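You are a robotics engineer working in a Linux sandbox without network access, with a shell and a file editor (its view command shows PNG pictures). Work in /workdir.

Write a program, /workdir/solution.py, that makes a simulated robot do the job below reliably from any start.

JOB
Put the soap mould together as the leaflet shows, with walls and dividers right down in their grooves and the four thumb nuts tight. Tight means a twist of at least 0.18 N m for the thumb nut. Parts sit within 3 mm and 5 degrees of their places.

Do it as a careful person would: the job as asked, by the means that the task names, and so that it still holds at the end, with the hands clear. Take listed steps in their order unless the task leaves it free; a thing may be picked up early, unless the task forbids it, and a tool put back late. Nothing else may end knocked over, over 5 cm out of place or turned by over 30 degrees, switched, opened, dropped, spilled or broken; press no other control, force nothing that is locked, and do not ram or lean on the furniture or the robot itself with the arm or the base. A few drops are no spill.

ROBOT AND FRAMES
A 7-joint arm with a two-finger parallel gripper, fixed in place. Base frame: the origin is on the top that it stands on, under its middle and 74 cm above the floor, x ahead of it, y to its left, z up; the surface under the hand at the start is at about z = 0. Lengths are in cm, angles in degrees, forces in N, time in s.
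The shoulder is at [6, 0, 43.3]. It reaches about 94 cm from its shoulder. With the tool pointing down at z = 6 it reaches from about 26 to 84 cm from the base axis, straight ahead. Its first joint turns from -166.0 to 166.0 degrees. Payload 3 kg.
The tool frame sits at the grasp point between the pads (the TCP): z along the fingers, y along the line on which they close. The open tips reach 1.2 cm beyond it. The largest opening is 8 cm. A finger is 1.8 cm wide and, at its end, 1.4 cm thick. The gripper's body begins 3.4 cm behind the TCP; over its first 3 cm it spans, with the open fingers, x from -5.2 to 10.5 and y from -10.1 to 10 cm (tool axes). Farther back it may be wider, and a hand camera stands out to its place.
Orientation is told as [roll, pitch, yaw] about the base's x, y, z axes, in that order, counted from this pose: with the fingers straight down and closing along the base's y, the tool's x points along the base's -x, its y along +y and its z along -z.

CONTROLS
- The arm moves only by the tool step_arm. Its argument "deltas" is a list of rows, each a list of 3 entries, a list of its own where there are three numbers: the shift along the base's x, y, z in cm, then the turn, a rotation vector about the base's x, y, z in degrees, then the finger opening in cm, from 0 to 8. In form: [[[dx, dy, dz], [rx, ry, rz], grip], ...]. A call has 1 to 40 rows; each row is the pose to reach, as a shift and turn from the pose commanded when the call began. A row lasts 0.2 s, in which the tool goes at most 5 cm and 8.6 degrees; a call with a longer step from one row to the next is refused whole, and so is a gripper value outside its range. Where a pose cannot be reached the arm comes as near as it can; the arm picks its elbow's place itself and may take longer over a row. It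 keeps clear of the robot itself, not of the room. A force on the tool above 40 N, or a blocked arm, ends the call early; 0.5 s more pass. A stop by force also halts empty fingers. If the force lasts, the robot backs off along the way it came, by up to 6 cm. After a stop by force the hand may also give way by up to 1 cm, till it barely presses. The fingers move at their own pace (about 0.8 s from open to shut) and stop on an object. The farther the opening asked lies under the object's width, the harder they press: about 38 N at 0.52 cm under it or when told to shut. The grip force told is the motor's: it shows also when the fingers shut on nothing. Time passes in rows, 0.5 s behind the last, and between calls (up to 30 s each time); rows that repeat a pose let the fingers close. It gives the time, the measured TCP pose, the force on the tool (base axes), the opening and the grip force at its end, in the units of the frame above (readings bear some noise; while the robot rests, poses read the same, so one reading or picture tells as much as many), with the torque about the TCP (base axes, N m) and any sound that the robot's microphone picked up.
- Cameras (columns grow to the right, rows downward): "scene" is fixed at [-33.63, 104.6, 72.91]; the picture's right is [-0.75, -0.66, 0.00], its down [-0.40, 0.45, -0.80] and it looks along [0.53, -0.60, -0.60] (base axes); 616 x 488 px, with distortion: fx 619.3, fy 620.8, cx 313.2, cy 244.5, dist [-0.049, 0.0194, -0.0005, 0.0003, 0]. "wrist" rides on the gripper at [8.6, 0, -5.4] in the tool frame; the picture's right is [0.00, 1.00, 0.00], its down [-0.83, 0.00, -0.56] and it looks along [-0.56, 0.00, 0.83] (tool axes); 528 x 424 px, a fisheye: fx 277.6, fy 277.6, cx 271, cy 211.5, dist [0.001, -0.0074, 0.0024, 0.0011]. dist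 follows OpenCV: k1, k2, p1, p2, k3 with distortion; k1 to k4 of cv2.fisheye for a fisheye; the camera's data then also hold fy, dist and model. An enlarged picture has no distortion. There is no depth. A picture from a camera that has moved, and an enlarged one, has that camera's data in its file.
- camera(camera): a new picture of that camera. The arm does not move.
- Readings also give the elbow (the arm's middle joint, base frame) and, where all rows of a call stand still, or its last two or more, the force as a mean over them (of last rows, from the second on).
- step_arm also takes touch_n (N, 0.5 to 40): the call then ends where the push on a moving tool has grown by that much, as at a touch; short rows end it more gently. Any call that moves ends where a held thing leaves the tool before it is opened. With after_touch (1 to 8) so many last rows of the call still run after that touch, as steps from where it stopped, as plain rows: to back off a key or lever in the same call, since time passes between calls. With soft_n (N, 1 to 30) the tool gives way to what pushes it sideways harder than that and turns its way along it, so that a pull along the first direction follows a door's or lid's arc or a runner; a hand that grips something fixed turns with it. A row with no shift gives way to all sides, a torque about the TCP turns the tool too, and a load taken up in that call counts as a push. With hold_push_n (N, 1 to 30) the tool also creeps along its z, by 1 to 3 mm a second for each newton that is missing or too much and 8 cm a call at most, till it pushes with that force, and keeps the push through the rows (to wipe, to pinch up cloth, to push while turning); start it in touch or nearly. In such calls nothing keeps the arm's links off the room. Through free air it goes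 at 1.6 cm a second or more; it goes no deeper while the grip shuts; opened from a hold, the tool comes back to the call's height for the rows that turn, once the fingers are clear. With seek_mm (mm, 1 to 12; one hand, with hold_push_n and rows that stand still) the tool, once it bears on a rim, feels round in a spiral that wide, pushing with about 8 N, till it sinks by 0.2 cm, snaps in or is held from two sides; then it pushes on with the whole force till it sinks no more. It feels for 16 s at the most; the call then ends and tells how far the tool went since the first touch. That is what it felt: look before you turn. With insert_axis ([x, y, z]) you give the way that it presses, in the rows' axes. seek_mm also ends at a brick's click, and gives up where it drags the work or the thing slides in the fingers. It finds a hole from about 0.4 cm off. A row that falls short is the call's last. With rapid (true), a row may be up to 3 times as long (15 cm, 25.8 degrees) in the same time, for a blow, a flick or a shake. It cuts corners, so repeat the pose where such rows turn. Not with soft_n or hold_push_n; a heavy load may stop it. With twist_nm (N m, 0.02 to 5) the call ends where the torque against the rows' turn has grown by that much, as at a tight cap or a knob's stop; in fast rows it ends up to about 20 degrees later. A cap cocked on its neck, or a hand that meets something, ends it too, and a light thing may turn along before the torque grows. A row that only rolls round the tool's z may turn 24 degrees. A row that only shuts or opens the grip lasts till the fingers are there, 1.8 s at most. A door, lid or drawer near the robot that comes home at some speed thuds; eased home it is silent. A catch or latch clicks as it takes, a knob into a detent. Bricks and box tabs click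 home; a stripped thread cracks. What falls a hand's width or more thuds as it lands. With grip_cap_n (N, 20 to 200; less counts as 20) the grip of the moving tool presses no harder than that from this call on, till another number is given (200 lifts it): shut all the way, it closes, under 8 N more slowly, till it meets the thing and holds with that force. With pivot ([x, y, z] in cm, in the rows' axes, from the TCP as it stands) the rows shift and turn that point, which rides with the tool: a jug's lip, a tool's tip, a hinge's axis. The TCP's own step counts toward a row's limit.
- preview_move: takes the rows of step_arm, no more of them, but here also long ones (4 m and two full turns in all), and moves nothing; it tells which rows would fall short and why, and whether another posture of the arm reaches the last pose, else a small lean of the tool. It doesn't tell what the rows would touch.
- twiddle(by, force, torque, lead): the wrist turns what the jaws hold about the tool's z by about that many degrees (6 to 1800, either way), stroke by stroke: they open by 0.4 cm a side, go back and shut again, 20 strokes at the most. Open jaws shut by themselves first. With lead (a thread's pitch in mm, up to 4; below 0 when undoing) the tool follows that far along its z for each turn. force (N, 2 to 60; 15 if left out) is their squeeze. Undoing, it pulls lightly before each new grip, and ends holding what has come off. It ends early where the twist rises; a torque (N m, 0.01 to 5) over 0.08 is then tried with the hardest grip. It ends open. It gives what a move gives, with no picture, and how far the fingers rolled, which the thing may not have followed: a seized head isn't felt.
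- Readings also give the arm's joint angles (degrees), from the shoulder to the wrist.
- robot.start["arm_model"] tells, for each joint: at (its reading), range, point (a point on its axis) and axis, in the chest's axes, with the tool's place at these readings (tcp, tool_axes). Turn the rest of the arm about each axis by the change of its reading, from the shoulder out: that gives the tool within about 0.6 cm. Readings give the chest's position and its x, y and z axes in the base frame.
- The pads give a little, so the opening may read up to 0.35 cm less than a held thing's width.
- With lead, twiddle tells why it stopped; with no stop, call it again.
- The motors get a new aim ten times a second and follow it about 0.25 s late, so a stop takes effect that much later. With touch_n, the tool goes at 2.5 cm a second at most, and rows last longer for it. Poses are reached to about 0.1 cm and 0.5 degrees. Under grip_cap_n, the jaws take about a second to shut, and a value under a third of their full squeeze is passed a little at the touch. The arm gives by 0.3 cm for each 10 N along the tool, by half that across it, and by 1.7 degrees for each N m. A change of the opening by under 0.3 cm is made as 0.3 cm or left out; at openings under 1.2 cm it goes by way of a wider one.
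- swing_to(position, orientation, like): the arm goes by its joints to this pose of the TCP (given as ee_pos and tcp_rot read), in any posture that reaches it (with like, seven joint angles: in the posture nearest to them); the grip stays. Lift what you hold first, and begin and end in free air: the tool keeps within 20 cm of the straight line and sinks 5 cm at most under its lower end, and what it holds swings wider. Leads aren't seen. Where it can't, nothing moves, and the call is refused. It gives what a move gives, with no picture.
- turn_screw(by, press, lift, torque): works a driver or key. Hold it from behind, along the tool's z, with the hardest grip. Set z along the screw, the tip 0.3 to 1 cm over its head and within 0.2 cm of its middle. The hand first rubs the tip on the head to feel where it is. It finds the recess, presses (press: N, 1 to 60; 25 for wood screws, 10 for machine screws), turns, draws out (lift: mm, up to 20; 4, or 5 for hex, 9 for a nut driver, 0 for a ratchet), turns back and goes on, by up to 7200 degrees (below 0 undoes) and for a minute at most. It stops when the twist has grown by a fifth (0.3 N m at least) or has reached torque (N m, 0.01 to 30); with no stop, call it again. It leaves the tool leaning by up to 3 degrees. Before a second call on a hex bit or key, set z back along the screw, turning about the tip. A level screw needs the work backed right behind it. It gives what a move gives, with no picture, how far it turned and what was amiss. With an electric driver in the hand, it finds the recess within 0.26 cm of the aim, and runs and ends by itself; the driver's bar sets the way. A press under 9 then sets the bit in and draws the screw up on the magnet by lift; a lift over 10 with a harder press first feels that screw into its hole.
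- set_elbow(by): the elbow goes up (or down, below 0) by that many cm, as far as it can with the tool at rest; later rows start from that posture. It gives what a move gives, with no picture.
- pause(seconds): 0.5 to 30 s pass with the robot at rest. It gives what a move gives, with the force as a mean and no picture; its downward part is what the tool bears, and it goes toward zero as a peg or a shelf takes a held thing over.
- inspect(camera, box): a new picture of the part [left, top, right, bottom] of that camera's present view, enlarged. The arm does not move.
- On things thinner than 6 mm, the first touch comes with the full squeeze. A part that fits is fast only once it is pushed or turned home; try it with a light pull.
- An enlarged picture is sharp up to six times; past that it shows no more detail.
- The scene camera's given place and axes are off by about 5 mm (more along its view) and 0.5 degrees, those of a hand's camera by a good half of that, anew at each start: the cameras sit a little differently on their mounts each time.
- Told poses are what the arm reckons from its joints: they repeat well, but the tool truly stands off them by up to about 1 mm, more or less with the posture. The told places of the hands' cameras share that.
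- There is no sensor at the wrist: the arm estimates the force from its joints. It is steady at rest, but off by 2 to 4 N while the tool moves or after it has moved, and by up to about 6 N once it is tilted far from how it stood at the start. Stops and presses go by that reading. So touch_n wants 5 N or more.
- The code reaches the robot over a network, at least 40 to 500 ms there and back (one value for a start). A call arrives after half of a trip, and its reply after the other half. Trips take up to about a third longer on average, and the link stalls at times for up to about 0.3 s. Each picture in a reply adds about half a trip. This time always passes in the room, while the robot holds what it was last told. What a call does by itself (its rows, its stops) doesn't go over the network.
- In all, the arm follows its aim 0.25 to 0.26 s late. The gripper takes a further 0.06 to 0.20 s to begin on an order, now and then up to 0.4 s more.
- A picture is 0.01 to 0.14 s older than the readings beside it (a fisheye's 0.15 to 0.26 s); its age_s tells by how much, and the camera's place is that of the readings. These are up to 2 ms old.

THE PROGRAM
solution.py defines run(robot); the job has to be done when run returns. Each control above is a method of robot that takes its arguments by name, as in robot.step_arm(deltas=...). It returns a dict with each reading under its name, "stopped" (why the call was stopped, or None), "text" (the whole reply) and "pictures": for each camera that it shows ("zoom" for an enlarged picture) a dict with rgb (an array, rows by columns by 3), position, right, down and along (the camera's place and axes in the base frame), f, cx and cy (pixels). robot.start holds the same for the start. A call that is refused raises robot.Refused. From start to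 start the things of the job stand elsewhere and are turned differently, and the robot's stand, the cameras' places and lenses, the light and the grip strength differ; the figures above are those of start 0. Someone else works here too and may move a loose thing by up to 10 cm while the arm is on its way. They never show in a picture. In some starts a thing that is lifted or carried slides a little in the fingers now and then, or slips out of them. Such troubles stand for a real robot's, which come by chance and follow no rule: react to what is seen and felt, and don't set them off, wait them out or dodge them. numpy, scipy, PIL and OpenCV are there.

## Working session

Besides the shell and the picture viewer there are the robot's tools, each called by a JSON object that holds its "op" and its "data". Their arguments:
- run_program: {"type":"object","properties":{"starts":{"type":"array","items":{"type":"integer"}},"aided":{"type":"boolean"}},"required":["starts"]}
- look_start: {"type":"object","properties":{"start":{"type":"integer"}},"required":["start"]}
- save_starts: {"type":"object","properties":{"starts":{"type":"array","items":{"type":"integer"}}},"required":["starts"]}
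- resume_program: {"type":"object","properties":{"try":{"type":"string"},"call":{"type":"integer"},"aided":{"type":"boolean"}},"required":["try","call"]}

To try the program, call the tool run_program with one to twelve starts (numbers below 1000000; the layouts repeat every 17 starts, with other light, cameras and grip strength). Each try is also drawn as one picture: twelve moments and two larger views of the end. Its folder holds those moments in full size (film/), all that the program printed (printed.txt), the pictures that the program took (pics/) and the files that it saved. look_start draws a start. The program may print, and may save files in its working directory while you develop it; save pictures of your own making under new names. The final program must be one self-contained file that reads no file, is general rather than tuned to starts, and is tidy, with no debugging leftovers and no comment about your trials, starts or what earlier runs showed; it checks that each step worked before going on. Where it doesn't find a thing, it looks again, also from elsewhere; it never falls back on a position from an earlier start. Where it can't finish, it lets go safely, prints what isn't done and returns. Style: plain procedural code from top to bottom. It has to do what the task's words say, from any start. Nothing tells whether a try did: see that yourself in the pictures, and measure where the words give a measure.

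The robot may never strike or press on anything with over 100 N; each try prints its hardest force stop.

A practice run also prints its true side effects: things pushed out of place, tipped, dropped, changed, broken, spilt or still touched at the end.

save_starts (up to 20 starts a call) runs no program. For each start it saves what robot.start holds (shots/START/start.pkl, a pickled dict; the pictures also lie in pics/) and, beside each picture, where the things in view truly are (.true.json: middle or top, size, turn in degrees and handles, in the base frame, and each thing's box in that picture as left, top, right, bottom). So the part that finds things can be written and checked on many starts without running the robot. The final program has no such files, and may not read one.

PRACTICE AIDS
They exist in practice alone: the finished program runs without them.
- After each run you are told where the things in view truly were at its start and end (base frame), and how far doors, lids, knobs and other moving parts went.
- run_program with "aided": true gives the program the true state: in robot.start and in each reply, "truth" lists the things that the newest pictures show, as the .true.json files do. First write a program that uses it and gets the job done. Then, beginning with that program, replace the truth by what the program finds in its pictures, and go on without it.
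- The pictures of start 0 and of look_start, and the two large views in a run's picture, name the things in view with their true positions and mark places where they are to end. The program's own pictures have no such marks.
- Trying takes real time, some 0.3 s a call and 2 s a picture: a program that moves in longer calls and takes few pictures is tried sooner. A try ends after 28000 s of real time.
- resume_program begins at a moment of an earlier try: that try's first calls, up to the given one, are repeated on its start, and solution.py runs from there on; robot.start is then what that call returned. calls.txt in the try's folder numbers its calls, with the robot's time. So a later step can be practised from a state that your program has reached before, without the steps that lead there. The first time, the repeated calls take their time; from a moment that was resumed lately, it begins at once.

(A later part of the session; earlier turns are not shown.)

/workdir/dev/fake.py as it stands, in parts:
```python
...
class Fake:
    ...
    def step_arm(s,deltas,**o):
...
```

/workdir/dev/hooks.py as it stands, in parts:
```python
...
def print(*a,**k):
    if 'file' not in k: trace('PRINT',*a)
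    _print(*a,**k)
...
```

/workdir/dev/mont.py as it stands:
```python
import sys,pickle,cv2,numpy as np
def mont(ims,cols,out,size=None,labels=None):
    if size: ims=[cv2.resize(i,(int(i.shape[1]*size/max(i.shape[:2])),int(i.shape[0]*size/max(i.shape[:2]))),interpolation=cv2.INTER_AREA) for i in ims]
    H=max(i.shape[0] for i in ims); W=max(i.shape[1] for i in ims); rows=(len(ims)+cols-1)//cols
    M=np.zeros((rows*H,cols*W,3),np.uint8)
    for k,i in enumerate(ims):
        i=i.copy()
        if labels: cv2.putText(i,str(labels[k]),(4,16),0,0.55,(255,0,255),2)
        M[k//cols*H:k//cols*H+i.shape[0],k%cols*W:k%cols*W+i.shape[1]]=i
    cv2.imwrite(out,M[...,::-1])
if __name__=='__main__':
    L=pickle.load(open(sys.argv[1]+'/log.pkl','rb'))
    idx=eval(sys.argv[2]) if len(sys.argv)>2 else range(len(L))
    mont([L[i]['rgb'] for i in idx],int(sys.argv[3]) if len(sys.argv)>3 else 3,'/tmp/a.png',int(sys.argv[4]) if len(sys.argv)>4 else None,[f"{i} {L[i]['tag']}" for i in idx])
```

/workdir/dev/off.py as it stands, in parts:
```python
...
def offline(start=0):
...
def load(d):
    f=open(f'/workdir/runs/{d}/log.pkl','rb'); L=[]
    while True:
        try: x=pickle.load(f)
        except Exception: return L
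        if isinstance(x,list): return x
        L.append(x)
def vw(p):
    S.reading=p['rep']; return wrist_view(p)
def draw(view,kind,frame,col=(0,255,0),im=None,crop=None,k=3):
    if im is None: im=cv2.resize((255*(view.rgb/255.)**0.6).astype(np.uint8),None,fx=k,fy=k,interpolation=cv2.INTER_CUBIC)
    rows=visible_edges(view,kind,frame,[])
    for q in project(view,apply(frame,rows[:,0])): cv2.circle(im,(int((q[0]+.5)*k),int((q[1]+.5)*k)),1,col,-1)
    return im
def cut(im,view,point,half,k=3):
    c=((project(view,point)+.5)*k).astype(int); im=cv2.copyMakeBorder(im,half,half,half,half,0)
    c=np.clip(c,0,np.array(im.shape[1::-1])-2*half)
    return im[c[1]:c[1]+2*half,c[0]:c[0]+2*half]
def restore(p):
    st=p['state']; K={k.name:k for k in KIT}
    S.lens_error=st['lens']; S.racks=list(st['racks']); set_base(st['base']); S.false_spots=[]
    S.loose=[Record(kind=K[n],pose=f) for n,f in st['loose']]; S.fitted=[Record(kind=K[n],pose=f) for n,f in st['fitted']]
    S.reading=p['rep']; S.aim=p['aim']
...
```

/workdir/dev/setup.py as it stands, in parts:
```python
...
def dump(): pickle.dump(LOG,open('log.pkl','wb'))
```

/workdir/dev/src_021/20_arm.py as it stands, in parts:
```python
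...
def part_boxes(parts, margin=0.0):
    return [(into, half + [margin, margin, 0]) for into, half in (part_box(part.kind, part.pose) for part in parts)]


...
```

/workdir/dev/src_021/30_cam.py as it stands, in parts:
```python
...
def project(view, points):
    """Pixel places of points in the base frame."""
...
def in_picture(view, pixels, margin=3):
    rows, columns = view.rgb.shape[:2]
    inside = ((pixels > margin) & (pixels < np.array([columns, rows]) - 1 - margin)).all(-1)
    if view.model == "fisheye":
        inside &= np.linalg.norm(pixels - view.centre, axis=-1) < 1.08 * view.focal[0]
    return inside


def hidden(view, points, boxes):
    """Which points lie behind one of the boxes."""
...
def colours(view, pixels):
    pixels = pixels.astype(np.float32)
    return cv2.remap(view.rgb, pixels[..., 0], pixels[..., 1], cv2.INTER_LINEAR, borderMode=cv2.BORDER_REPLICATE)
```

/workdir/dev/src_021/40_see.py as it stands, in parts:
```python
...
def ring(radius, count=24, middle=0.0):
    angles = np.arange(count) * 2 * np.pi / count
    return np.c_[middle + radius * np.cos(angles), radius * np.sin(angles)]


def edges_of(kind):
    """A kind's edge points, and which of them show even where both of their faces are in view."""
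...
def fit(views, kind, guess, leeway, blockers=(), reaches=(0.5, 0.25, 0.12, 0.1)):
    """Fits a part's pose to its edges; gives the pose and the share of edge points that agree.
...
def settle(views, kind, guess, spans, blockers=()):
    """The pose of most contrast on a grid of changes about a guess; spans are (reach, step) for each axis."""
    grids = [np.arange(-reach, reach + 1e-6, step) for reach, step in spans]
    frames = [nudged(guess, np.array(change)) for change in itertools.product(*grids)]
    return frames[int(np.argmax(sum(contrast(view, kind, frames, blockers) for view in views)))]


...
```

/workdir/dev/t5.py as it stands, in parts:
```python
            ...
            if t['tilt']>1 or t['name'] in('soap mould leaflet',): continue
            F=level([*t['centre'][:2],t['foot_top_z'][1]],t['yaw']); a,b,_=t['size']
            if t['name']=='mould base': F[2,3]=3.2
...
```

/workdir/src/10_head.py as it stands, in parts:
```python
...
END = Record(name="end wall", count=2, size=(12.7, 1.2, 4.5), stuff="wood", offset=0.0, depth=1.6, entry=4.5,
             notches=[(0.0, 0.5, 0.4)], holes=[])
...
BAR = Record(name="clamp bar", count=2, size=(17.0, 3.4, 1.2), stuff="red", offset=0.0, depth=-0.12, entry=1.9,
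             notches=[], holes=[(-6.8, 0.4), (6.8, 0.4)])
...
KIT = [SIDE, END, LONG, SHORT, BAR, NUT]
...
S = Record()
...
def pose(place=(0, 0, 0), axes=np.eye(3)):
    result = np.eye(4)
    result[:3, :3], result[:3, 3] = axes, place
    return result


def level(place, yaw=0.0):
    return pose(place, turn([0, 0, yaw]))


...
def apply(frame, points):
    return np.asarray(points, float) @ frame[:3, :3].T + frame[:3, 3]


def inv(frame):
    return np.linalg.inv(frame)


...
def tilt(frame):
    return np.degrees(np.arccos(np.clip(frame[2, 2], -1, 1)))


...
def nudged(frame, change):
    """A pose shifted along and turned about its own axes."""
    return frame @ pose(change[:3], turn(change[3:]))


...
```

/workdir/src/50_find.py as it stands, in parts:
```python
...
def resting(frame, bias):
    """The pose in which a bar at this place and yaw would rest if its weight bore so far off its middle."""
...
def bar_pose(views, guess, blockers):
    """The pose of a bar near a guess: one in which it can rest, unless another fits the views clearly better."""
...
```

View /workdir/runs/022_start13/film.png

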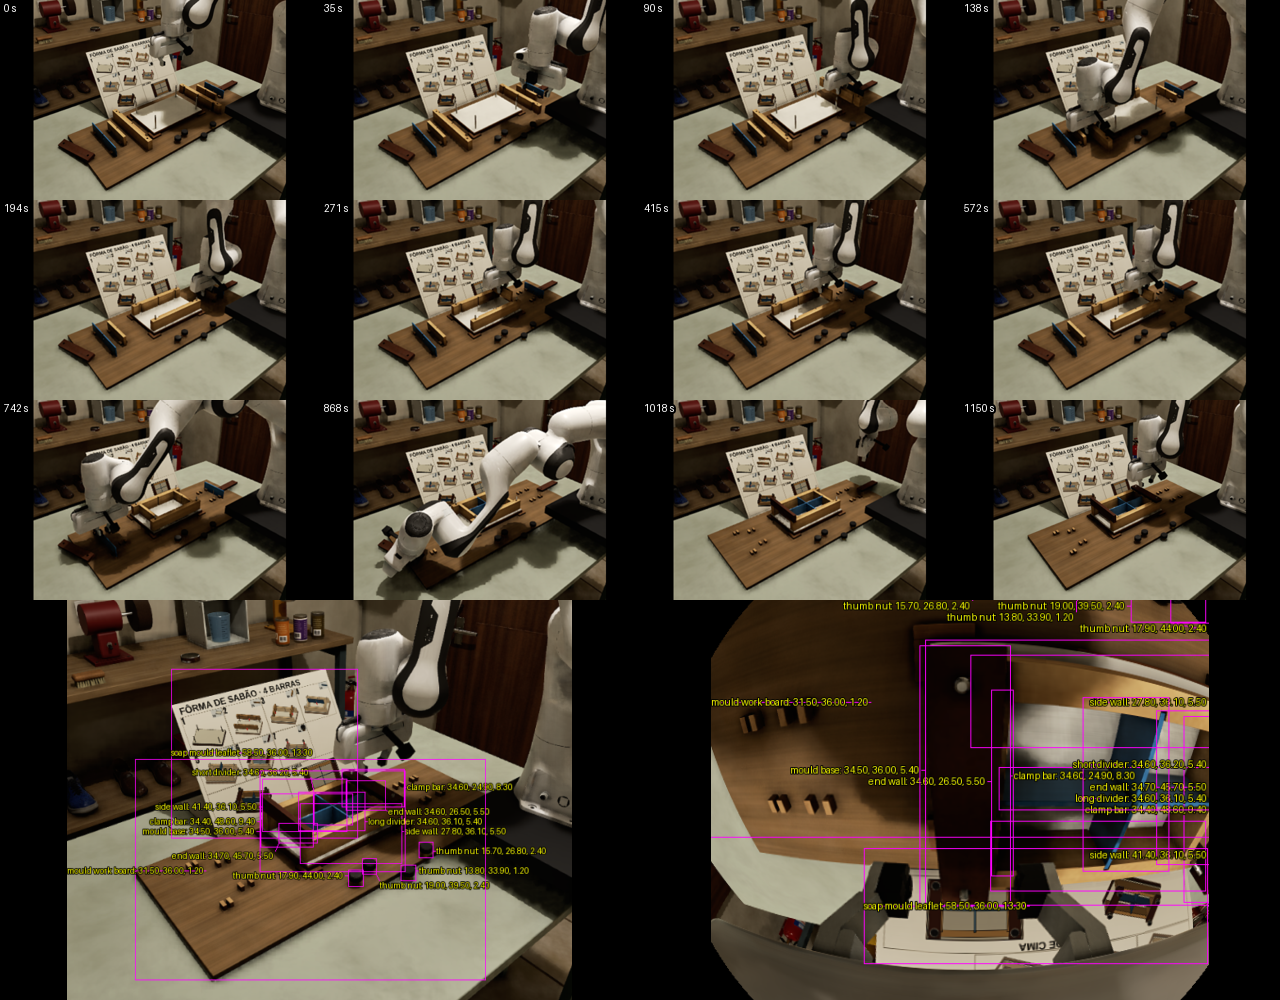

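```bash
cd /workdir; cut -c1-130 runs/022_start13/trace.txt | sed -n '/calibrated/p;/^1[89].*located end/,+12p'| cut -c1-200;  cut -c1-130 runs/022_start13/trace.txt | sed -n '/^542/,+16p'; cat > /tmp/a.py <<'E'
exec(open('/workdir/dev/off.py').read())
ims=[]
offline(0)
L=load('022_start13')
for i in (25,26,27,28,29,33,34,64,66,68):
    p=L[i]; restore(p); v=vw(p); h=p['state']['held']
    est=v.tool@h[1] if h else [q.pose for q in S.loose if q.kind is END][-1]
    print(i,p['tag'],[(t['centre'],t['yaw'],t['tilt']) for t in p['truth'] if 'end' in t['name']], est[:3,3],p['rep']['ee_pos'])
    im=draw(v,END,est,k=2)
    for q in S.fitted: draw(v,q.kind,q.pose,(255,0,0),im=im,k=2)
    if i in (26,27,28,29,66,68): ims.append(im)
mont(ims,3,'/tmp/a.png',700)
E
python3 /tmp/a.py
```

```text
44 #8 calibrated [34.57 36.13  3.2 ][  0.    0.  -89.9] 1.00 [ 0.08  0.48 -0.26][0.1 0.1 0.1] [ 8.71 -0.03 -5.38]
182 #23 located end wall [34.6  11.05  5.69][-0.   0.   0.1] 0.93 measure_standing
182 #23 seated? [ -0.05 -15.46  -2.01][-0.   0.  -0.2]
182 #23 plan ('[ 0.   0.  -1.6][-180.    0. -180.]', True)
189 #24 confirm [-0.02  0.   -0.01][ 0.   0.1 -0.2] 0.79
195 #25 gripped [-0.03 -0.09  0.  ][ 0. -0.  0.] 0.71 1.15
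202 #26 held [0.   0.   0.07][-0.  -0.9  0. ] 0.74 False
208 #27 held [0.02 0.01 0.05][ 0.  -1.2 -0. ] 0.80 False
215 #28 held [0.01 0.01 0.05][-0. -1.  0.] 0.78 False
215 #28 tap 0 [4.27 4.25]
220 #29 held [0.02 0.01 0.05][ 0.  -1.3 -0. ] 0.78 False
227 #30 held [0.   0.01 0.02][-0.  -0.5  0. ] 0.75 False
227 #30 tap 1 [4.38 4.38]
235 #31 held [-0.57  0.01  0.23][-0.  -8.4 -0. ] 0.72 True
542 #70 held [-0.    0.    0.05][-0.  -0.8  0. ] 0.78 False
548 #71 held [0.   0.   0.04][ 0.  -0.7 -0. ] 0.80 False
548 #71 tap 1 [4.56 4.49]
556 #72 held [0.01 0.   0.02][-0.  -0.6  0. ] 0.85 False
556 #72 tap 2 [4.21 4.21]
564 #73 held [0.01 0.   0.04][ 0.  -0.8 -0. ] 0.78 False
564 #73 tap 3 [4.39 4.43]
572 #74 held [0.02 0.   0.04][-0.  -1.1  0. ] 0.82 False
572 #74 tap 4 [4.27 4.27]
580 #75 held [0.04 0.   0.02][-0.  -1.2  0. ] 0.76 False
580 #75 tap 5 [4.3 4.3]
585 #76 held [0.1  0.   0.02][ 0.  -0.1 -0. ] 0.85 False
592 #77 held [0.02 0.   0.04][ 0. -1. -0.] 0.74 False
592 #77 tap 6 [4.45 4.47]
601 #78 held [-0.06  0.   -0.16][-0.   2.1 -0. ] 0.77 False
608 #78 tap 7 [-0.03 -0.03]
614 #79 seat quality 0.96
25 grip [([34.5, 61.0, 3.5], -180.0, 0), ([34.5, 10.9, 3.5], 0.0, 0)] [34.58 11.05  5.68] [34.57, 11.03, 4.1]
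26 check_hold [([34.5, 61.0, 3.5], -180.0, 0), ([34.5, 11.0, 14.9], 0.0, 0)] [34.51 10.95 17.11] [34.55, 11.03, 15.5]
27 check_hold [([34.5, 61.0, 3.5], -180.0, 0), ([34.6, 26.5, 12.0], 0.0, 0)] [34.6  26.48 14.19] [34.64, 26.57, 12.6]
28 check_hold [([34.5, 61.0, 3.5], -180.0, 0), ([34.6, 26.5, 9.7], 0.0, 0)] [34.58 26.49 11.94] [34.6, 26.59, 10.37]
29 check_hold [([34.5, 61.0, 3.5], -180.0, 0), ([34.6, 26.6, 12.0], 1.0, 0)] [34.62 26.54 14.19] [34.67, 26.63, 12.6]
33 grip [([34.5, 61.0, 3.5], -180.0, 0), ([34.6, 17.0, 3.5], 0.0, 0)] [34.61 61.03  5.82] [34.57, 17.1, 4.09]
34 check_hold [([34.5, 61.0, 3.5], -180.0, 0), ([35.4, 26.5, 11.9], 1.0, 0)] [34.57 26.52 14.16] [35.31, 26.61, 12.55]
64 measure_standing [([34.5, 61.0, 3.5], -180.0, 0), ([35.8, 17.1, 3.5], 1.0, 0)] [34.61 61.03  5.82] [33.94, 17.08, 15.74]
66 grip [([34.5, 61.0, 3.5], -180.0, 0), ([35.8, 17.1, 3.5], 0.0, 0)] [35.87 17.14  5.7 ] [35.87, 17.16, 4.1]
68 check_hold [([34.5, 61.0, 3.5], -180.0, 0), ([34.6, 26.6, 12.0], 1.0, 0)] [34.66 26.58 14.2 ] [34.65, 26.66, 12.61]
```

View /tmp/a.png

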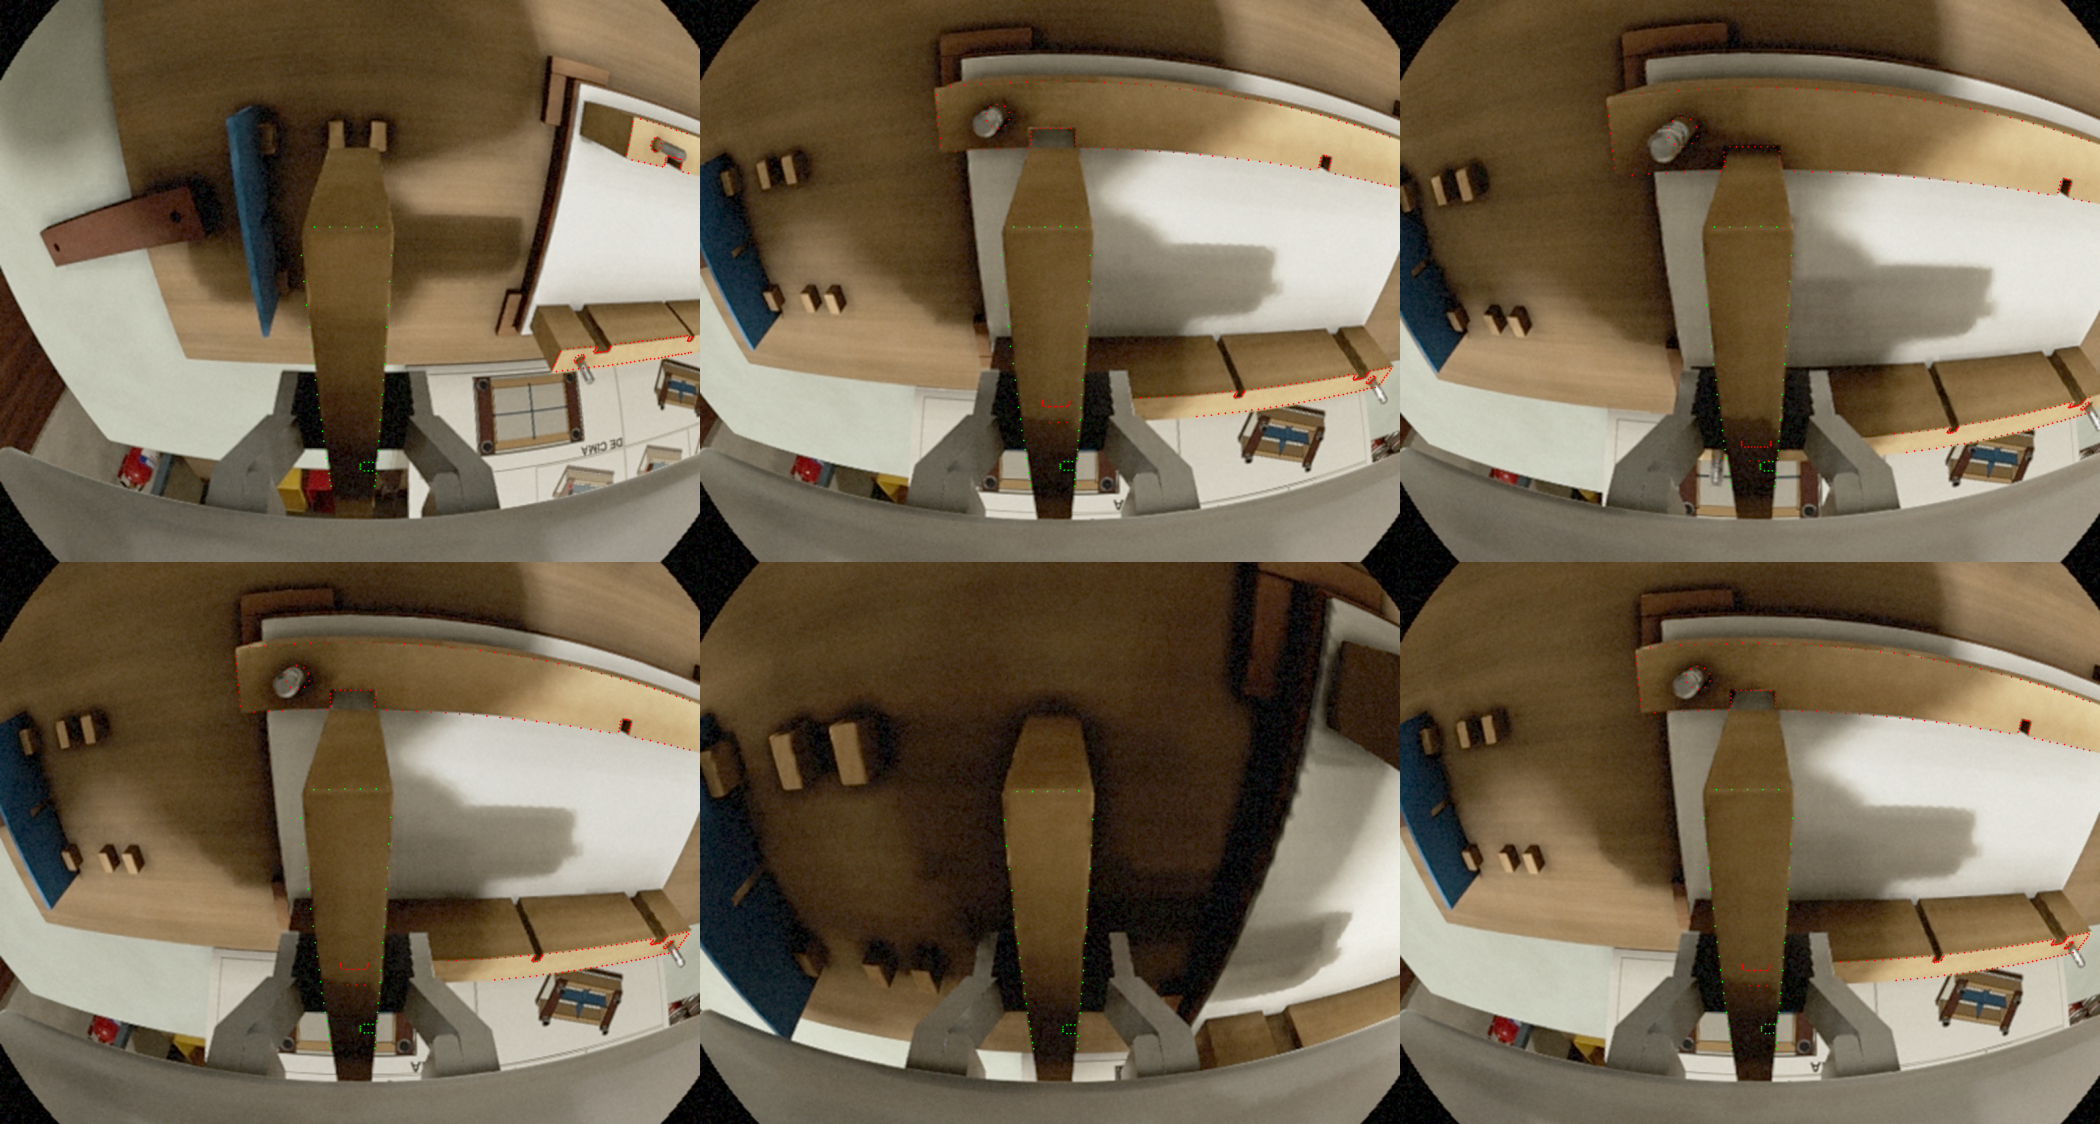

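```bash
cd /workdir; for d in runs/02[012]_*; do awk -v d=${d:5} '/located/{k=$4 substr($5,1,1)} / tap /{s=$0; sub(/.*\[/,"",s); sub(/\]/,"",s); split(s,a," "); if(a[1]+a[2]>1.0){o=o sprintf(" %s#%d:%.2f/%.2f",k,$4,a[1],a[2])} n++} END{if(o)print d, n, substr(o,1,600)}' $d/trace.txt; done; cat runs/02[012]_*/trace.txt | grep -c " tap 0"
```

```text
020_start18 9  shortd#0:3.48/4.84
020_start20 8  endw#0:3.33/4.95
020_start21 11  endw#0:4.25/4.23
020_start22 14  clampb#5:1.67/1.68
020_start24 14  clampb#0:1.62/1.61 clampb#1:1.68/1.67 clampb#2:1.60/1.62 clampb#3:1.58/1.57 clampb#4:1.80/1.79
020_start25 13  clampb#1:1.42/1.44 clampb#2:1.62/1.64 clampb#3:1.66/1.68 clampb#4:1.83/1.85
020_start30 30  endw#0:4.31/4.33 endw#1:4.37/4.37 longd#4:4.36/0.75 longd#5:3.38/3.55 longd#6:0.08/3.09 longd#7:3.74/2.15 longd#16:3.59/3.59 longd#18:4.56/-0.22 longd#20:0.23/3.48 longd#22:3.83/4.01 longd#23:3.63/0.98
020_start31 35  endw#0:3.36/3.93 endw#1:-0.03/3.66 endw#2:3.38/4.24 endw#3:4.20/4.28 endw#4:4.00/4.03 endw#5:3.38/4.12 endw#6:3.90/4.68 endw#7:4.28/4.31 endw#8:3.81/4.50 endw#9:-0.53/3.85 endw#10:0.37/1.37 endw#11:0.16/2.60 endw#12:-0.66/3.94 endw#13:3.18/4.45 endw#14:4.16/4.21 endw#15:4.07/4.12 endw#16:3.70/4.49 endw#17:-0.25/2.91 endw#18:3.66/3.37 endw#19:-0.41/2.69 endw#20:3.39/4.14 endw#21:-0.00/3.34 endw#22:3.50/4.19 endw#23:3.99/4.77 endw#0:4.35/3.39 clampb#0:1.64/1.65 clampb#1:1.87/1.88
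020_start33 32  endw#0:3.22/4.96 endw#1:4.15/5.36 endw#2:2.07/4.73 endw#3:4.36/4.33 endw#0:4.40/4.46 endw#1:4.39/4.23 endw#2:4.19/4.29 endw#3:4.23/3.60 endw#4:4.08/4.00 shortd#0:3.70/4.29 shortd#2:4.89/4.81 shortd#3:4.77/4.78 shortd#5:4.72/4.73 shortd#6:3.98/4.03 shortd#7:3.97/4.02 shortd#8:3.49/5.32 shortd#0:4.14/3.57 shortd#1:4.27/4.25 shortd#2:4.21/4.26 shortd#3:4.25/4.22
021_start36 12  endw#0:4.30/4.30 endw#0:4.29/4.28 endw#1:4.31/4.32 endw#2:4.31/4.32
021_start37 10  endw#0:4.29/4.32 endw#1:3.79/3.79
021_start40 11  longd#0:4.22/4.21 longd#1:4.24/4.13 longd#2:4.18/4.23
021_start43 13  longd#0:3.33/3.16 longd#1:3.47/3.50 longd#3:4.07/-0.41 longd#4:4.46/-0.24
021_start46 10  endw#0:3.37/4.86 shortd#0:3.94/4.24
021_start47 9  sidew#0:6.35/6.26
021_start50 10  endw#0:4.37/4.35 endw#1:4.34/4.38
021_start52 10  sidew#0:6.21/6.16 longd#0:4.33/4.21
021_start57 10  longd#0:4.26/4.31 longd#1:4.40/4.35
022_start0 11  longd#0:3.90/3.89 longd#1:3.74/4.51 shortd#0:4.07/4.07
022_start11 19  shortd#0:4.11/3.55 shortd#1:4.15/4.18 shortd#2:4.59/3.83 shortd#3:3.82/3.85 shortd#4:3.80/3.78 shortd#5:2.98/4.92 shortd#6:4.88/4.94 shortd#7:4.33/4.24 shortd#8:4.90/4.92 shortd#9:4.85/4.94 shortd#10:-0.28/1.62
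022_start13 54  endw#0:4.27/4.25 endw#1:4.38/4.38 endw#2:3.65/5.53 endw#3:4.46/4.49 endw#4:4.46/4.49 endw#5:4.54/4.50 endw#6:4.83/4.95 endw#7:4.98/4.93 endw#8:5.02/4.92 endw#9:4.88/4.91 endw#10:4.89/4.91 endw#11:4.52/5.16 endw#12:4.50/4.49 endw#13:4.46/4.48 endw#14:4.41/4.47 endw#15:4.47/4.46 endw#16:4.49/4.46 endw#17:4.41/4.49 endw#18:4.49/4.46 endw#19:4.47/4.46 endw#20:4.48/4.47 endw#21:4.29/4.84 endw#22:4.01/6.20 endw#23:4.44/4.50 endw#0:4.19/4.27 endw#1:4.56/4.49 endw#2:4.21/4.21 endw#3:4.39/4.43 endw#4:4.27/4.27 endw#5:4.30/4.30 endw#6:4.45/4.47 endw#0:4.43/4.45 endw#1:4.35/4.33 endw#2:4.31/4.31 endw#3:
022_start2 14  endw#0:3.00/5.26 endw#1:4.24/4.25 endw#2:4.27/4.30 endw#3:4.33/4.29 endw#4:4.31/4.32 endw#0:4.27/4.25 longd#0:3.50/4.38
022_start3 8  endw#0:4.23/4.22
241
```

```bash
cd /workdir; awk '$2>205 && $2<218' runs/022_start13/calls.txt; awk '$2>205 && $2<240' runs/022_start2/calls.txt | head -0; grep -n "tap" runs/022_start2/trace.txt | sed -n 3,9p; cat > solution.py <<'E'
import numpy as np
def run(robot):
    np.set_printoptions(precision=2,suppress=True)
    def go(d,n=4,**k):
        r=robot.step_arm(deltas=[[list(d),[0,0,0],0]]*n,**k)
        print(d,r['ee_pos'],r['tcp_rot'],r['contact_force'],r['wrist_torque'],r['stopped'])
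    go((0,0,0))
    for i in range(7): go((0,0,-0.1))
    for i in range(8): go((0,0,-0.3))
E
```

```text
110 206.2 s swing_to
111 208.4 s step_arm
112 209.7 s pause
113 210.0 s camera
114 212.4 s step_arm
115 214.9 s step_arm
116 216.2 s pause
117 216.6 s camera
45:221 #28 tap 0 [3.   5.26]
49:256 #32 tap 1 [4.24 4.25]
51:264 #33 tap 2 [4.27 4.3 ]
53:272 #34 tap 3 [4.33 4.29]
55:280 #35 tap 4 [4.31 4.32]
57:296 #36 tap 5 [-0.02 -0.01]
82:389 #49 tap 0 [4.27 4.25]
```

{"op": "resume_program", "data": {"try": "022_start13", "call": 115}}

```text
start 13: the program ran to its end; ended at 241 s after 16 calls; force stops 0; side effects: mould end1 is still touched; picture: runs/023_start13/film.png
truly, at the start (base frame, cm): side wall middle [33.5, 55.0, 3.5], turned -180.0 degrees; end wall middle [34.5, 61.0, 3.5], turned -180.0 degrees; clamp bar middle [37.0, 76.8, 1.6], turned 109.0 degrees; side wall middle [33.5, 17.0, 3.5], turned 0.0 degrees; end wall middle [34.5, 11.0, 3.5], turned 0.0 degrees; clamp bar middle [35.2, -6.4, 1.5], turned 10.0 degrees; long divider middle [34.5, 66.5, 3.4], turned 0.0 degrees; short divider middle [34.5, 5.5, 3.4], turned 0.0 degrees; thumb nut middle [17.9, 44.0, 2.4], turned -117.0 degrees; thumb nut middle [19.0, 39.5, 2.4], turned -90.0 degrees; thumb nut middle [13.8, 33.9, 1.2], turned -38.0 degrees; thumb nut middle [15.7, 26.8, 2.4], turned -150.0 degrees; mould base middle [34.5, 36.0, 5.4], turned -90.0 degrees; mould work board middle [31.5, 36.0, 1.2], turned -90.0 degrees; soap mould leaflet middle [58.5, 36.0, 13.3], turned -90.0 degrees
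truly, at the end (base frame, cm): side wall middle [27.7, 36.1, 5.5], turned -90.0 degrees; end wall middle [34.5, 61.0, 3.5], turned -180.0 degrees; clamp bar middle [37.0, 76.8, 1.6], turned 109.0 degrees; side wall middle [41.3, 36.1, 5.5], turned 90.0 degrees; end wall middle [34.6, 26.5, 6.7], turned 0.0 degrees; clamp bar middle [35.2, -6.4, 1.5], turned 10.0 degrees; long divider middle [34.5, 66.5, 3.4], turned 0.0 degrees; short divider middle [34.5, 5.5, 3.4], turned 0.0 degrees; thumb nut middle [17.9, 44.0, 2.4], turned -117.0 degrees; thumb nut middle [19.0, 39.5, 2.4], turned -90.0 degrees; thumb nut middle [13.8, 33.9, 1.2], turned -39.0 degrees; thumb nut middle [15.7, 26.8, 2.4], turned -150.0 degrees; mould base middle [34.5, 36.0, 5.4], turned -90.0 degrees; mould work board middle [31.5, 36.0, 1.2], turned -90.0 degrees; soap mould leaflet middle [58.5, 36.0, 13.3], turned -90.0 degrees
(0, 0, 0) [34.6, 26.59, 10.37] [0.0, -0.1, 0.4] [-0.4, 0.1, -1.4] [-0.06, 0.0, -0.1] None
(0, 0, -0.1) [34.6, 26.6, 10.26] [0.0, -0.1, 0.3] [-0.7, 0.3, -1.1] [-0.09, 0.04, 0.02] None
(0, 0, -0.1) [34.59, 26.6, 10.26] [0.0, -0.1, 0.4] [-0.8, 0.4, -1.2] [-0.1, 0.03, 0.02] None
(0, 0, -0.1) [34.6, 26.59, 10.09] [0.0, -0.1, 0.3] [-0.8, 0.0, -0.9] [-0.11, -0.08, -0.14] None
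(0, 0, -0.1) [34.62, 26.58, 9.96] [0.1, -0.1, 0.3] [-0.9, -0.2, -0.8] [0.04, -0.02, -0.07] None
(0, 0, -0.1) [34.62, 26.58, 9.89] [0.1, -0.1, 0.3] [-1.4, -0.2, -1.2] [-0.01, -0.07, -0.05] None
(0, 0, -0.1) [34.63, 26.57, 9.78] [0.1, -0.1, 0.3] [-1.5, -0.2, -1.0] [0.03, 0.01, -0.07] None
(0, 0, -0.1) [34.63, 26.59, 9.66] [0.1, -0.1, 0.3] [-1.2, -0.1, -0.8] [-0.03, -0.12, 0.05] None
(0, 0, -0.3) [34.62, 26.6, 9.4] [0.1, -0.1, 0.3] [-1.1, 0.5, -1.1] [-0.06, -0.07, -0.03] None
(0, 0, -0.3) [34.62, 26.58, 9.13] [0.1, -0.1, 0.3] [-0.3, 0.7, -0.9] [-0.26, 0.02, -0.02] None
(0, 0, -0.3) [34.6, 26.58, 8.8] [0.0, -0.1, 0.3] [-0.4, -0.2, -1.1] [0.09, 0.06, 0.08] None
(0, 0, -0.3) [34.61, 26.58, 8.46] [0.1, -0.1, 0.3] [0.2, 0.0, -1.1] [0.05, 0.07, -0.04] None
(0, 0, -0.3) [34.62, 26.6, 8.18] [0.1, -0.1, 0.3] [0.3, 0.4, -1.4] [-0.04, 0.05, -0.08] None
(0, 0, -0.3) [34.63, 26.57, 7.91] [0.1, -0.1, 0.3] [0.6, -0.1, -1.3] [-0.01, 0.13, -0.05] None
(0, 0, -0.3) [34.62, 26.61, 7.6] [0.1, -0.1, 0.3] [1.0, -0.3, -1.3] [-0.09, 0.07, 0.05] None
(0, 0, -0.3) [34.63, 26.59, 7.31] [0.1, -0.1, 0.3] [1.0, -0.3, -1.6] [-0.09, 0.02, -0.03] None
```

```bash
cd /workdir; cat > /tmp/a.py <<'E'
exec(open('/workdir/dev/off.py').read())
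ims=[]
offline(0)
L=load('022_start7')
vs=[]
for i in (69,70):
    p=L[i]; restore(p); vs.append(vw(p))
tr=level((36.5,77.5,2.4),0)
bl=S.screens+part_boxes(S.loose+S.fitted)
fr,q=bar_pose(vs,level((36.5,77.5,2.0),0),bl); print(fr[:3,3],tilt(fr),q)
fr2,q2=fit(vs,BAR,tr,(0.3, 0.3, 0.04, 1, 0.4, 1),bl); print(fr2[:3,3],tilt(fr2),q2)
for v in vs:
    im=draw(v,BAR,fr2); draw(v,BAR,fr,(255,0,0),im=im); ims.append(cut(im,v,tr[:3,3],350))
L=load('022_start13')
for i in (123,124,125,126):
    p=L[i]; restore(p); v=vw(p); print([(t['centre'],t['yaw'],t['tilt'],t['foot_top_z']) for t in p['truth'] if 'bar' in t['name']])
    im=draw(v,BAR,pose((34.48,49.71,9.13),Rotation.from_euler('xyz',(2.4,5.7,5.1),degrees=True).as_matrix())); ims.append(cut(im,v,np.array([34.5,48,9]),350))
mont(ims,3,'/tmp/a.png',600)
E
python3 /tmp/a.py
```

```text
[36.22 77.8   2.8 ] 24.19610467392494 0.631578947368421
[36.33 77.49  2.33] 0.22567508576708895 0.5254901960784314
[([34.4, 48.6, 9.4], -89.0, 90, [7.7, 11.1]), ([35.2, -6.5, 1.5], 10.0, 6, [0.0, 3.1])]
[([34.4, 48.6, 9.4], -89.0, 90, [7.7, 11.1]), ([35.2, -6.5, 1.5], 10.0, 6, [0.0, 3.1])]
[([34.4, 48.6, 9.4], -89.0, 90, [7.7, 11.1]), ([35.2, -6.5, 1.5], 10.0, 6, [0.0, 3.1])]
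[([34.4, 48.6, 9.4], -89.0, 90, [7.7, 11.1]), ([35.2, -6.5, 1.5], 10.0, 6, [0.0, 3.1])]
```

View /tmp/a.png

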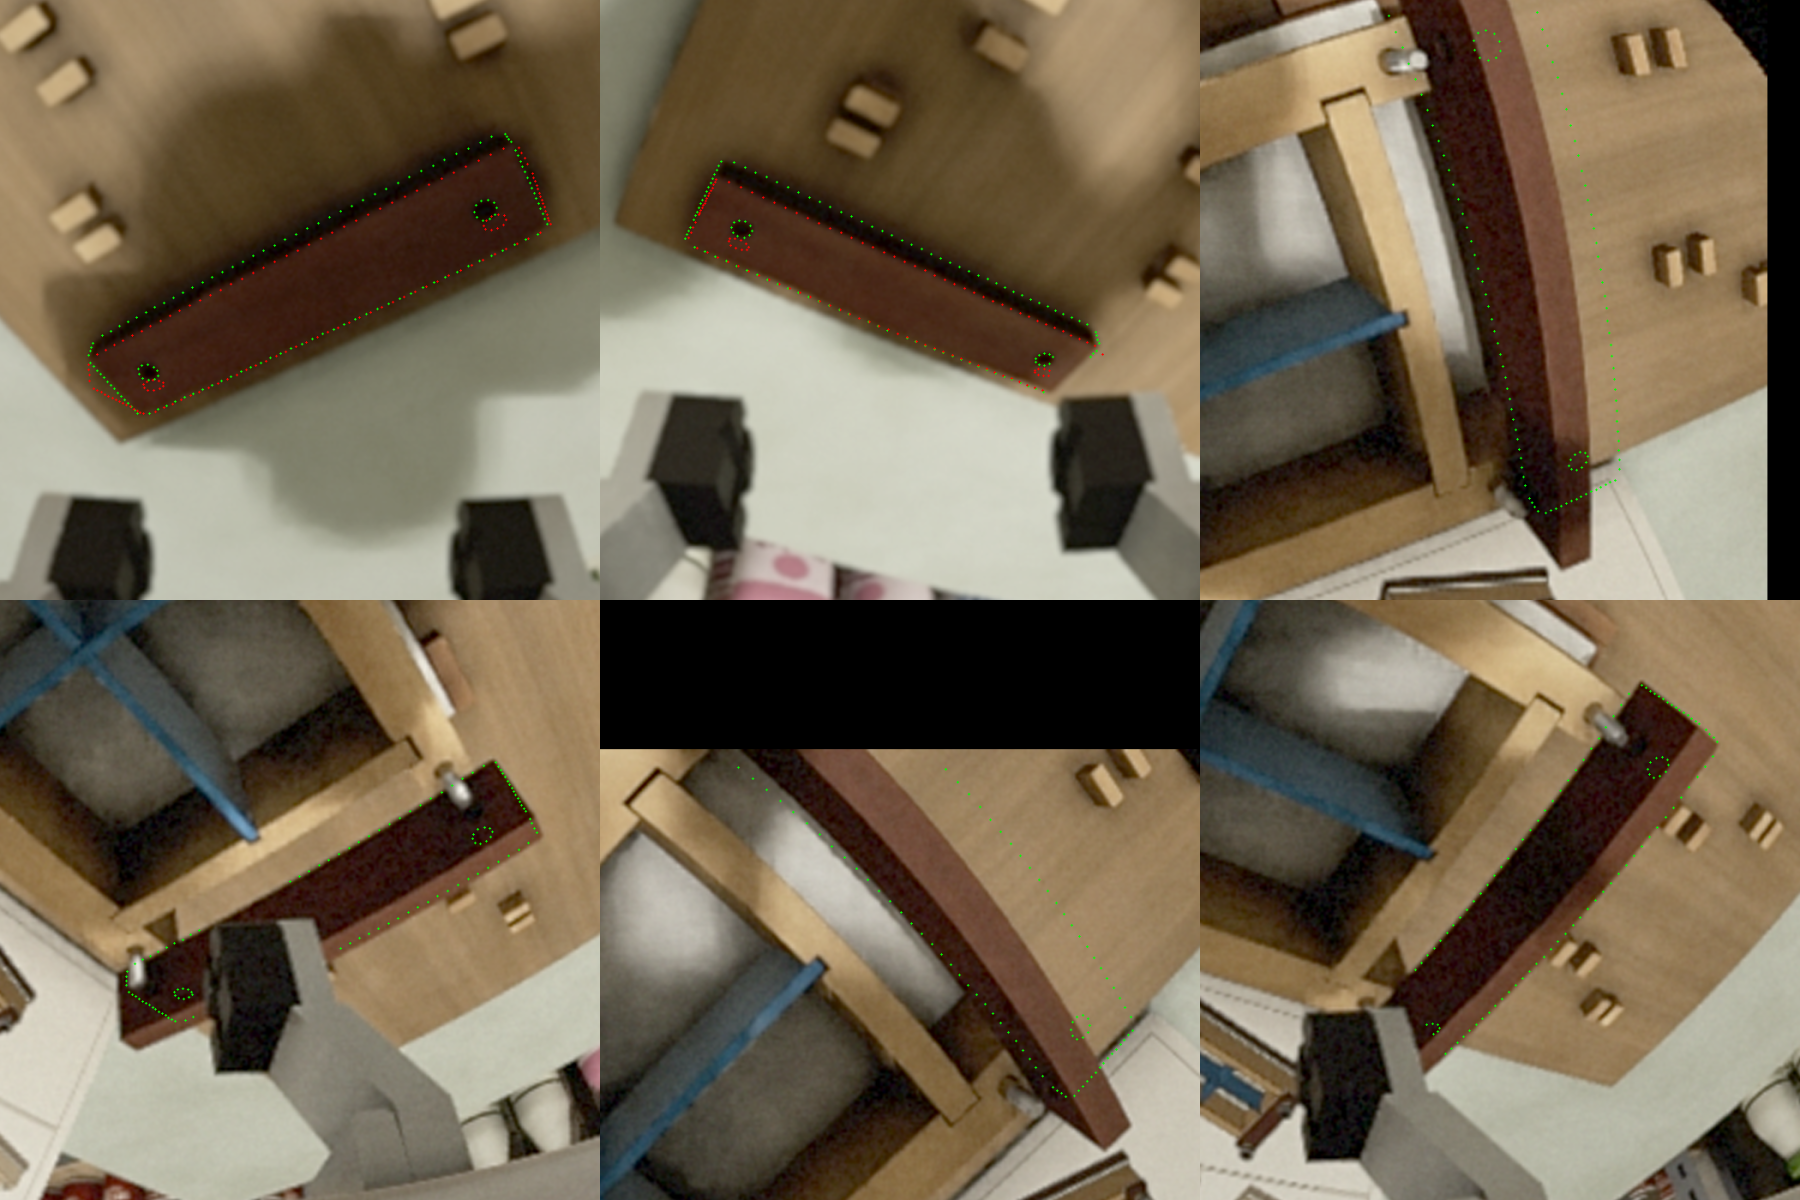

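```bash
cd /workdir; cat > dev/b1.py <<'E'
exec(open('/workdir/dev/off.py').read())
import os
offline(0)
if not os.path.exists('/workdir/dev/bars.pkl'):
    D=[]
    for d in sorted(glob.glob('/workdir/runs/02[0-9]_*')+glob.glob('/workdir/runs/01[789]_*')):
        if not os.path.exists(d+'/log.pkl'): continue
        L=load(d.split('/')[-1]); i=0
        while i<len(L)-1:
            if L[i]['tag']=='measure_bar' and L[i+1]['tag']=='measure_bar' and L[i].get('truth') and 'racks' in L[i]['state']:
                ee=np.array(L[i]['rep']['ee_pos'][:2])
                T=sorted([t for t in L[i+1]['truth'] if 'bar' in t['name']],key=lambda t:np.linalg.norm(ee-t['centre'][:2]))
                if T and T[0]['centre'][2]<4 and np.linalg.norm(ee-T[0]['centre'][:2])<22: D.append((d[-11:],i,L[i],L[i+1],T[0]))
                i+=2
            else: i+=1
    pickle.dump(D,open('/workdir/dev/bars.pkl','wb'))
D=pickle.load(open('/workdir/dev/bars.pkl','rb'))
if len(sys.argv)>2: exec(open(sys.argv[2]).read())
k=int(sys.argv[1]); rng=np.random.default_rng(k); R=[]
for name,i,a,b,t in D[k::2]:
    S.mounts=[]; restore(a); vs=[vw(a),vw(b)]
    c=np.array(t['centre']); g=level((*(c[:2]+rng.uniform(-.6,.6,2)),2.0),t['yaw']+90+rng.uniform(-2,2))
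    bl=S.screens+part_boxes([q for q in S.loose+S.fitted if np.linalg.norm(q.pose[:2,3]-c[:2])>3])
    fr,q=bar_pose(vs,g,bl); e=apply(fr,[0,0,-.6])-c; dt=tilt(fr)-t['tilt']
    R.append((np.linalg.norm(e),abs(dt),q))
    if np.linalg.norm(e)>.3 or abs(dt)>3 or q<.6: print(name,i,e,round(dt,1),t['tilt'],round(q,2))
R=np.array(R); print(len(R),np.median(R,0),R.mean(0))
E
cat > dev/two.sh <<'E'
#!/bin/bash
cd /workdir; s=$1; shift
OMP_NUM_THREADS=1 python3 $s 0 "$@" > /tmp/o0.txt 2>&1 & OMP_NUM_THREADS=1 python3 $s 1 "$@" > /tmp/o1.txt 2>&1; wait; cat /tmp/o0.txt /tmp/o1.txt | cut -c1-200
E
chmod +x dev/two.sh; timeout 100 python3 dev/b1.py 999 2>&1 | tail -1 | cut -c1-100; time dev/two.sh dev/b1.py
```

```text
0 nan nan
020_start22 59 [-0.04 -0.06  0.01] 4.1 0 0.73
021_start43 77 [-0.25  0.18  0.4 ] 24.0 0 0.65
021_start47 61 [-0.13  0.24 -0.09] 1.8 14 0.44
021_start57 69 [-0.46 -0.06  0.07] -0.2 6 0.62
/022_start0 61 [0.15 0.09 0.02] -0.5 6 0.57
/022_start7 71 [-0.13  0.2  -0.07] 0.6 0 0.51
64 [0.09 0.47 0.8 ] [0.11 0.98 0.78]
021_start34 63 [ 0.28 -0.03  0.01] -0.2 6 0.51
021_start40 71 [-0.45 -0.14  0.01] -0.6 6 0.64
021_start43 79 [-0.3   0.16 -0.33] 15.0 0 0.7
/022_start7 69 [-0.28  0.05  0.46] 24.3 0 0.64
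64 [0.08 0.43 0.77] [0.11 1.09 0.78]
real	1m48.788s
user	3m30.007s
sys	0m3.752s
```

```bash
cd /workdir; cat > /tmp/v1.py <<'E'
def hole_depth(view, frame):
    spots = apply(frame, [[(x, y, 0) for x, y in ring(share * radius, 8, place)] for place, radius in BAR.holes for share in (0.5, 1.7)])
    pixels = project(view, spots)
    shown = (in_picture(view, pixels) & ~hidden(view, spots, view.hand)).all(1).reshape(2, 2).all(1)
    shade = np.log(colours(view, pixels)[..., 0] + 5).reshape(2, 2, -1)
    return (np.clip(np.sort(shade[:, 1], 1)[:, 1] - np.sort(shade[:, 0], 1)[:, -2], -0.3, 0.5) * shown).sum()
def bar_pose(views, guess, blockers):
    guess = settle(views, BAR, guess, [(2.4, 0.4), (1.2, 0.3), (0.8, 0.8), (0, 1), (0, 1), (4, 2)], blockers)
    results = []
    for bias in (0, -0.8, 0.8):
        frame = guess
        for leeway in ((0.6, 0.5, 0.2, 3, 1, 2), (0.3, 0.3, 0.04, 1, 0.4, 1)):
            frame, quality = fit(views, BAR, resting(frame, bias * S.base[:3, 0]), leeway, blockers)
        results.append((quality + 0.12, frame, quality))
    for roll, pitch in ((0, 0), (0, 7), (0, -7), (20, 0), (-20, 0)):
        frame, quality = fit(views, BAR, nudged(guess, (0, 0, 0, roll, pitch, 0)), (0.6, 0.5, 0.6, 8, 4, 2), blockers)
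        results.append((quality, frame, quality))
    return max(results, key=lambda result: result[0] + 0.15 * sum(hole_depth(v, result[1]) for v in views))[1:]
E
cat > /tmp/v2.py <<'E'
edges_of(BAR); BAR.plain=BAR.plain|(BAR.edges[:,2,2]>0.5)
E
dev/two.sh dev/b1.py /tmp/v1.py; echo; dev/two.sh dev/b1.py /tmp/v2.py
```

```text
020_start22 59 [-0.04 -0.06  0.01] 4.1 0 0.73
021_start43 77 [-0.12  0.45 -0.01] 0.2 0 0.42
021_start47 61 [-0.13  0.24 -0.09] 1.8 14 0.44
021_start57 69 [-0.46 -0.06  0.07] -0.2 6 0.62
/022_start0 61 [0.15 0.09 0.02] -0.5 6 0.57
64 [0.09 0.46 0.8 ] [0.11 0.62 0.77]
021_start34 63 [ 0.28 -0.03  0.01] -0.2 6 0.51
021_start40 71 [-0.45 -0.14  0.01] -0.6 6 0.64
/022_start7 69 [-0.21  0.17  0.3 ] 3.9 0 0.41
64 [0.08 0.4  0.77] [0.1  0.55 0.77]

020_start21 63 [0.02 0.41 0.08] 2.1 0 0.65
021_start40 63 [ 0.08 -0.02 -0.  ] 0.2 0 0.53
021_start57 69 [-0.76 -0.22  0.07] 1.2 6 0.6
/022_start0 61 [0.18 0.07 0.01] -0.4 6 0.54
64 [0.09 0.76 0.79] [0.11 0.79 0.79]
021_start37 54 [-0.95 -0.32  0.08] 0.7 16 0.54
021_start57 61 [-0.    0.07  0.01] 1.1 0 0.57
64 [0.09 0.72 0.8 ] [0.11 0.76 0.79]
```

```bash
cd /workdir; cat /tmp/v1.py /tmp/v2.py > /tmp/v3.py; dev/two.sh dev/b1.py /tmp/v3.py; cat > dev/g1.py <<'E'
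exec(open('/workdir/dev/off.py').read())
offline(0); K={k.name:k for k in KIT}
if len(sys.argv)>2: exec(open(sys.argv[2]).read())
k=int(sys.argv[1]); rng=np.random.default_rng(k); R={}
for d in sorted(glob.glob('/workdir/runs/02[012]_*'))[k::2]:
    L=load(d.split('/')[-1]); S.mounts=[]
    for p in L[:9]: vw(p)
    for i,p in enumerate(L[:-1]):
        h=L[i+1]['state']['held']
        if p['tag']=='grip' and h and L[i+1]['tag']=='check_hold' and K[h[0]].stuff in('red','blue'):
            kind=K[h[0]]; restore(p); v=vw(p); tr=v.tool@h[1]
            g=nudged(tr,(rng.uniform(-.8,.8),0,0,0,0,0))
            g=settle([v],kind,g,[(1.0,0.1)]+[(0,1)]*5)
            fr,q=fit([v],kind,g,(0.08,0.05,0.02,0.01,0.1,0.05),reaches=(0.15,0.1))
            e=(inv(tr)@fr)[0,3]; R.setdefault(kind.name,[]).append(e)
            if abs(e)>.1: print(d[-11:],i,kind.name,round(e,2),round(q,2))
for n,r in R.items(): print(n,len(r),np.median(r),np.std(r))
E
dev/two.sh dev/g1.py
```

```text
020_start21 63 [0.05 0.41 0.16] 3.1 0 0.69
021_start40 63 [ 0.08 -0.02 -0.  ] 0.2 0 0.53
021_start57 69 [-0.76 -0.22  0.07] 1.2 6 0.6
/022_start0 61 [ 0.12  0.15 -0.51] -3.9 6 0.6
64 [0.09 0.77 0.79] [0.11 0.86 0.79]
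021_start37 54 [-0.95 -0.32  0.08] 0.7 16 0.54
021_start57 61 [-0.    0.07  0.01] 1.1 0 0.57
64 [0.09 0.72 0.8 ] [0.11 0.76 0.79]
020_start18 46 short divider 0.38 0.84
020_start18 51 short divider -0.5 0.96
020_start18 58 clamp bar -0.21 0.7
020_start23 42 long divider 0.85 0.74
020_start25 46 short divider 1.15 0.76
020_start30 42 long divider -0.15 0.96
020_start30 64 long divider -0.17 0.87
020_start30 91 long divider -0.34 0.9
020_start30 98 long divider -0.21 0.87
020_start32 85 short divider -0.46 0.96
021_start34 46 short divider 0.21 0.87
021_start37 42 long divider 0.19 0.76
021_start43 39 long divider -0.21 0.72
021_start43 64 short divider -0.21 0.92
021_start46 70 clamp bar -0.19 0.67
021_start46 80 clamp bar -0.13 0.84
021_start49 47 long divider -0.24 0.88
021_start49 86 clamp bar 0.1 0.92
021_start52 50 short divider 0.19 0.89
/022_start0 39 long divider 0.77 0.77
/022_start0 57 short divider 0.39 0.77
/022_start0 74 clamp bar -0.11 0.75
022_start11 54 short divider -0.48 1.0
022_start13 104 short divider 0.13 0.9
022_start13 120 clamp bar -0.31 0.66
/022_start3 48 short divider 0.48 0.78
long divider 23 -0.009751630716543502 0.2702987479062977
short divider 18 0.03342871745273257 0.3806020896735959
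clamp bar 30 -0.021337383587024306 0.08511552054801598
020_start22 50 short divider -0.28 1.0
020_start24 103 clamp bar -1.2 0.63
020_start24 121 clamp bar 0.13 0.77
020_start31 121 long divider -0.39 0.92
020_start31 128 short divider -0.51 0.96
020_start33 55 long divider -0.52 0.94
020_start33 121 clamp bar 0.44 0.86
021_start36 45 long divider 1.65 0.77
021_start40 78 clamp bar -0.17 0.75
021_start47 41 long divider 0.27 0.68
021_start57 46 long divider 0.65 0.75
021_start57 56 short divider 0.27 0.75
021_start57 64 clamp bar -0.25 0.75
/022_start2 55 long divider -0.26 0.81
/022_start2 66 short divider 0.82 0.83
/022_start2 84 clamp bar -0.14 0.87
long divider 14 -0.013853846944535064 0.5059870315009573
short divider 15 -0.0037295802878603013 0.27053775918684675
clamp bar 28 -0.007717572936341455 0.24897972992010348
```

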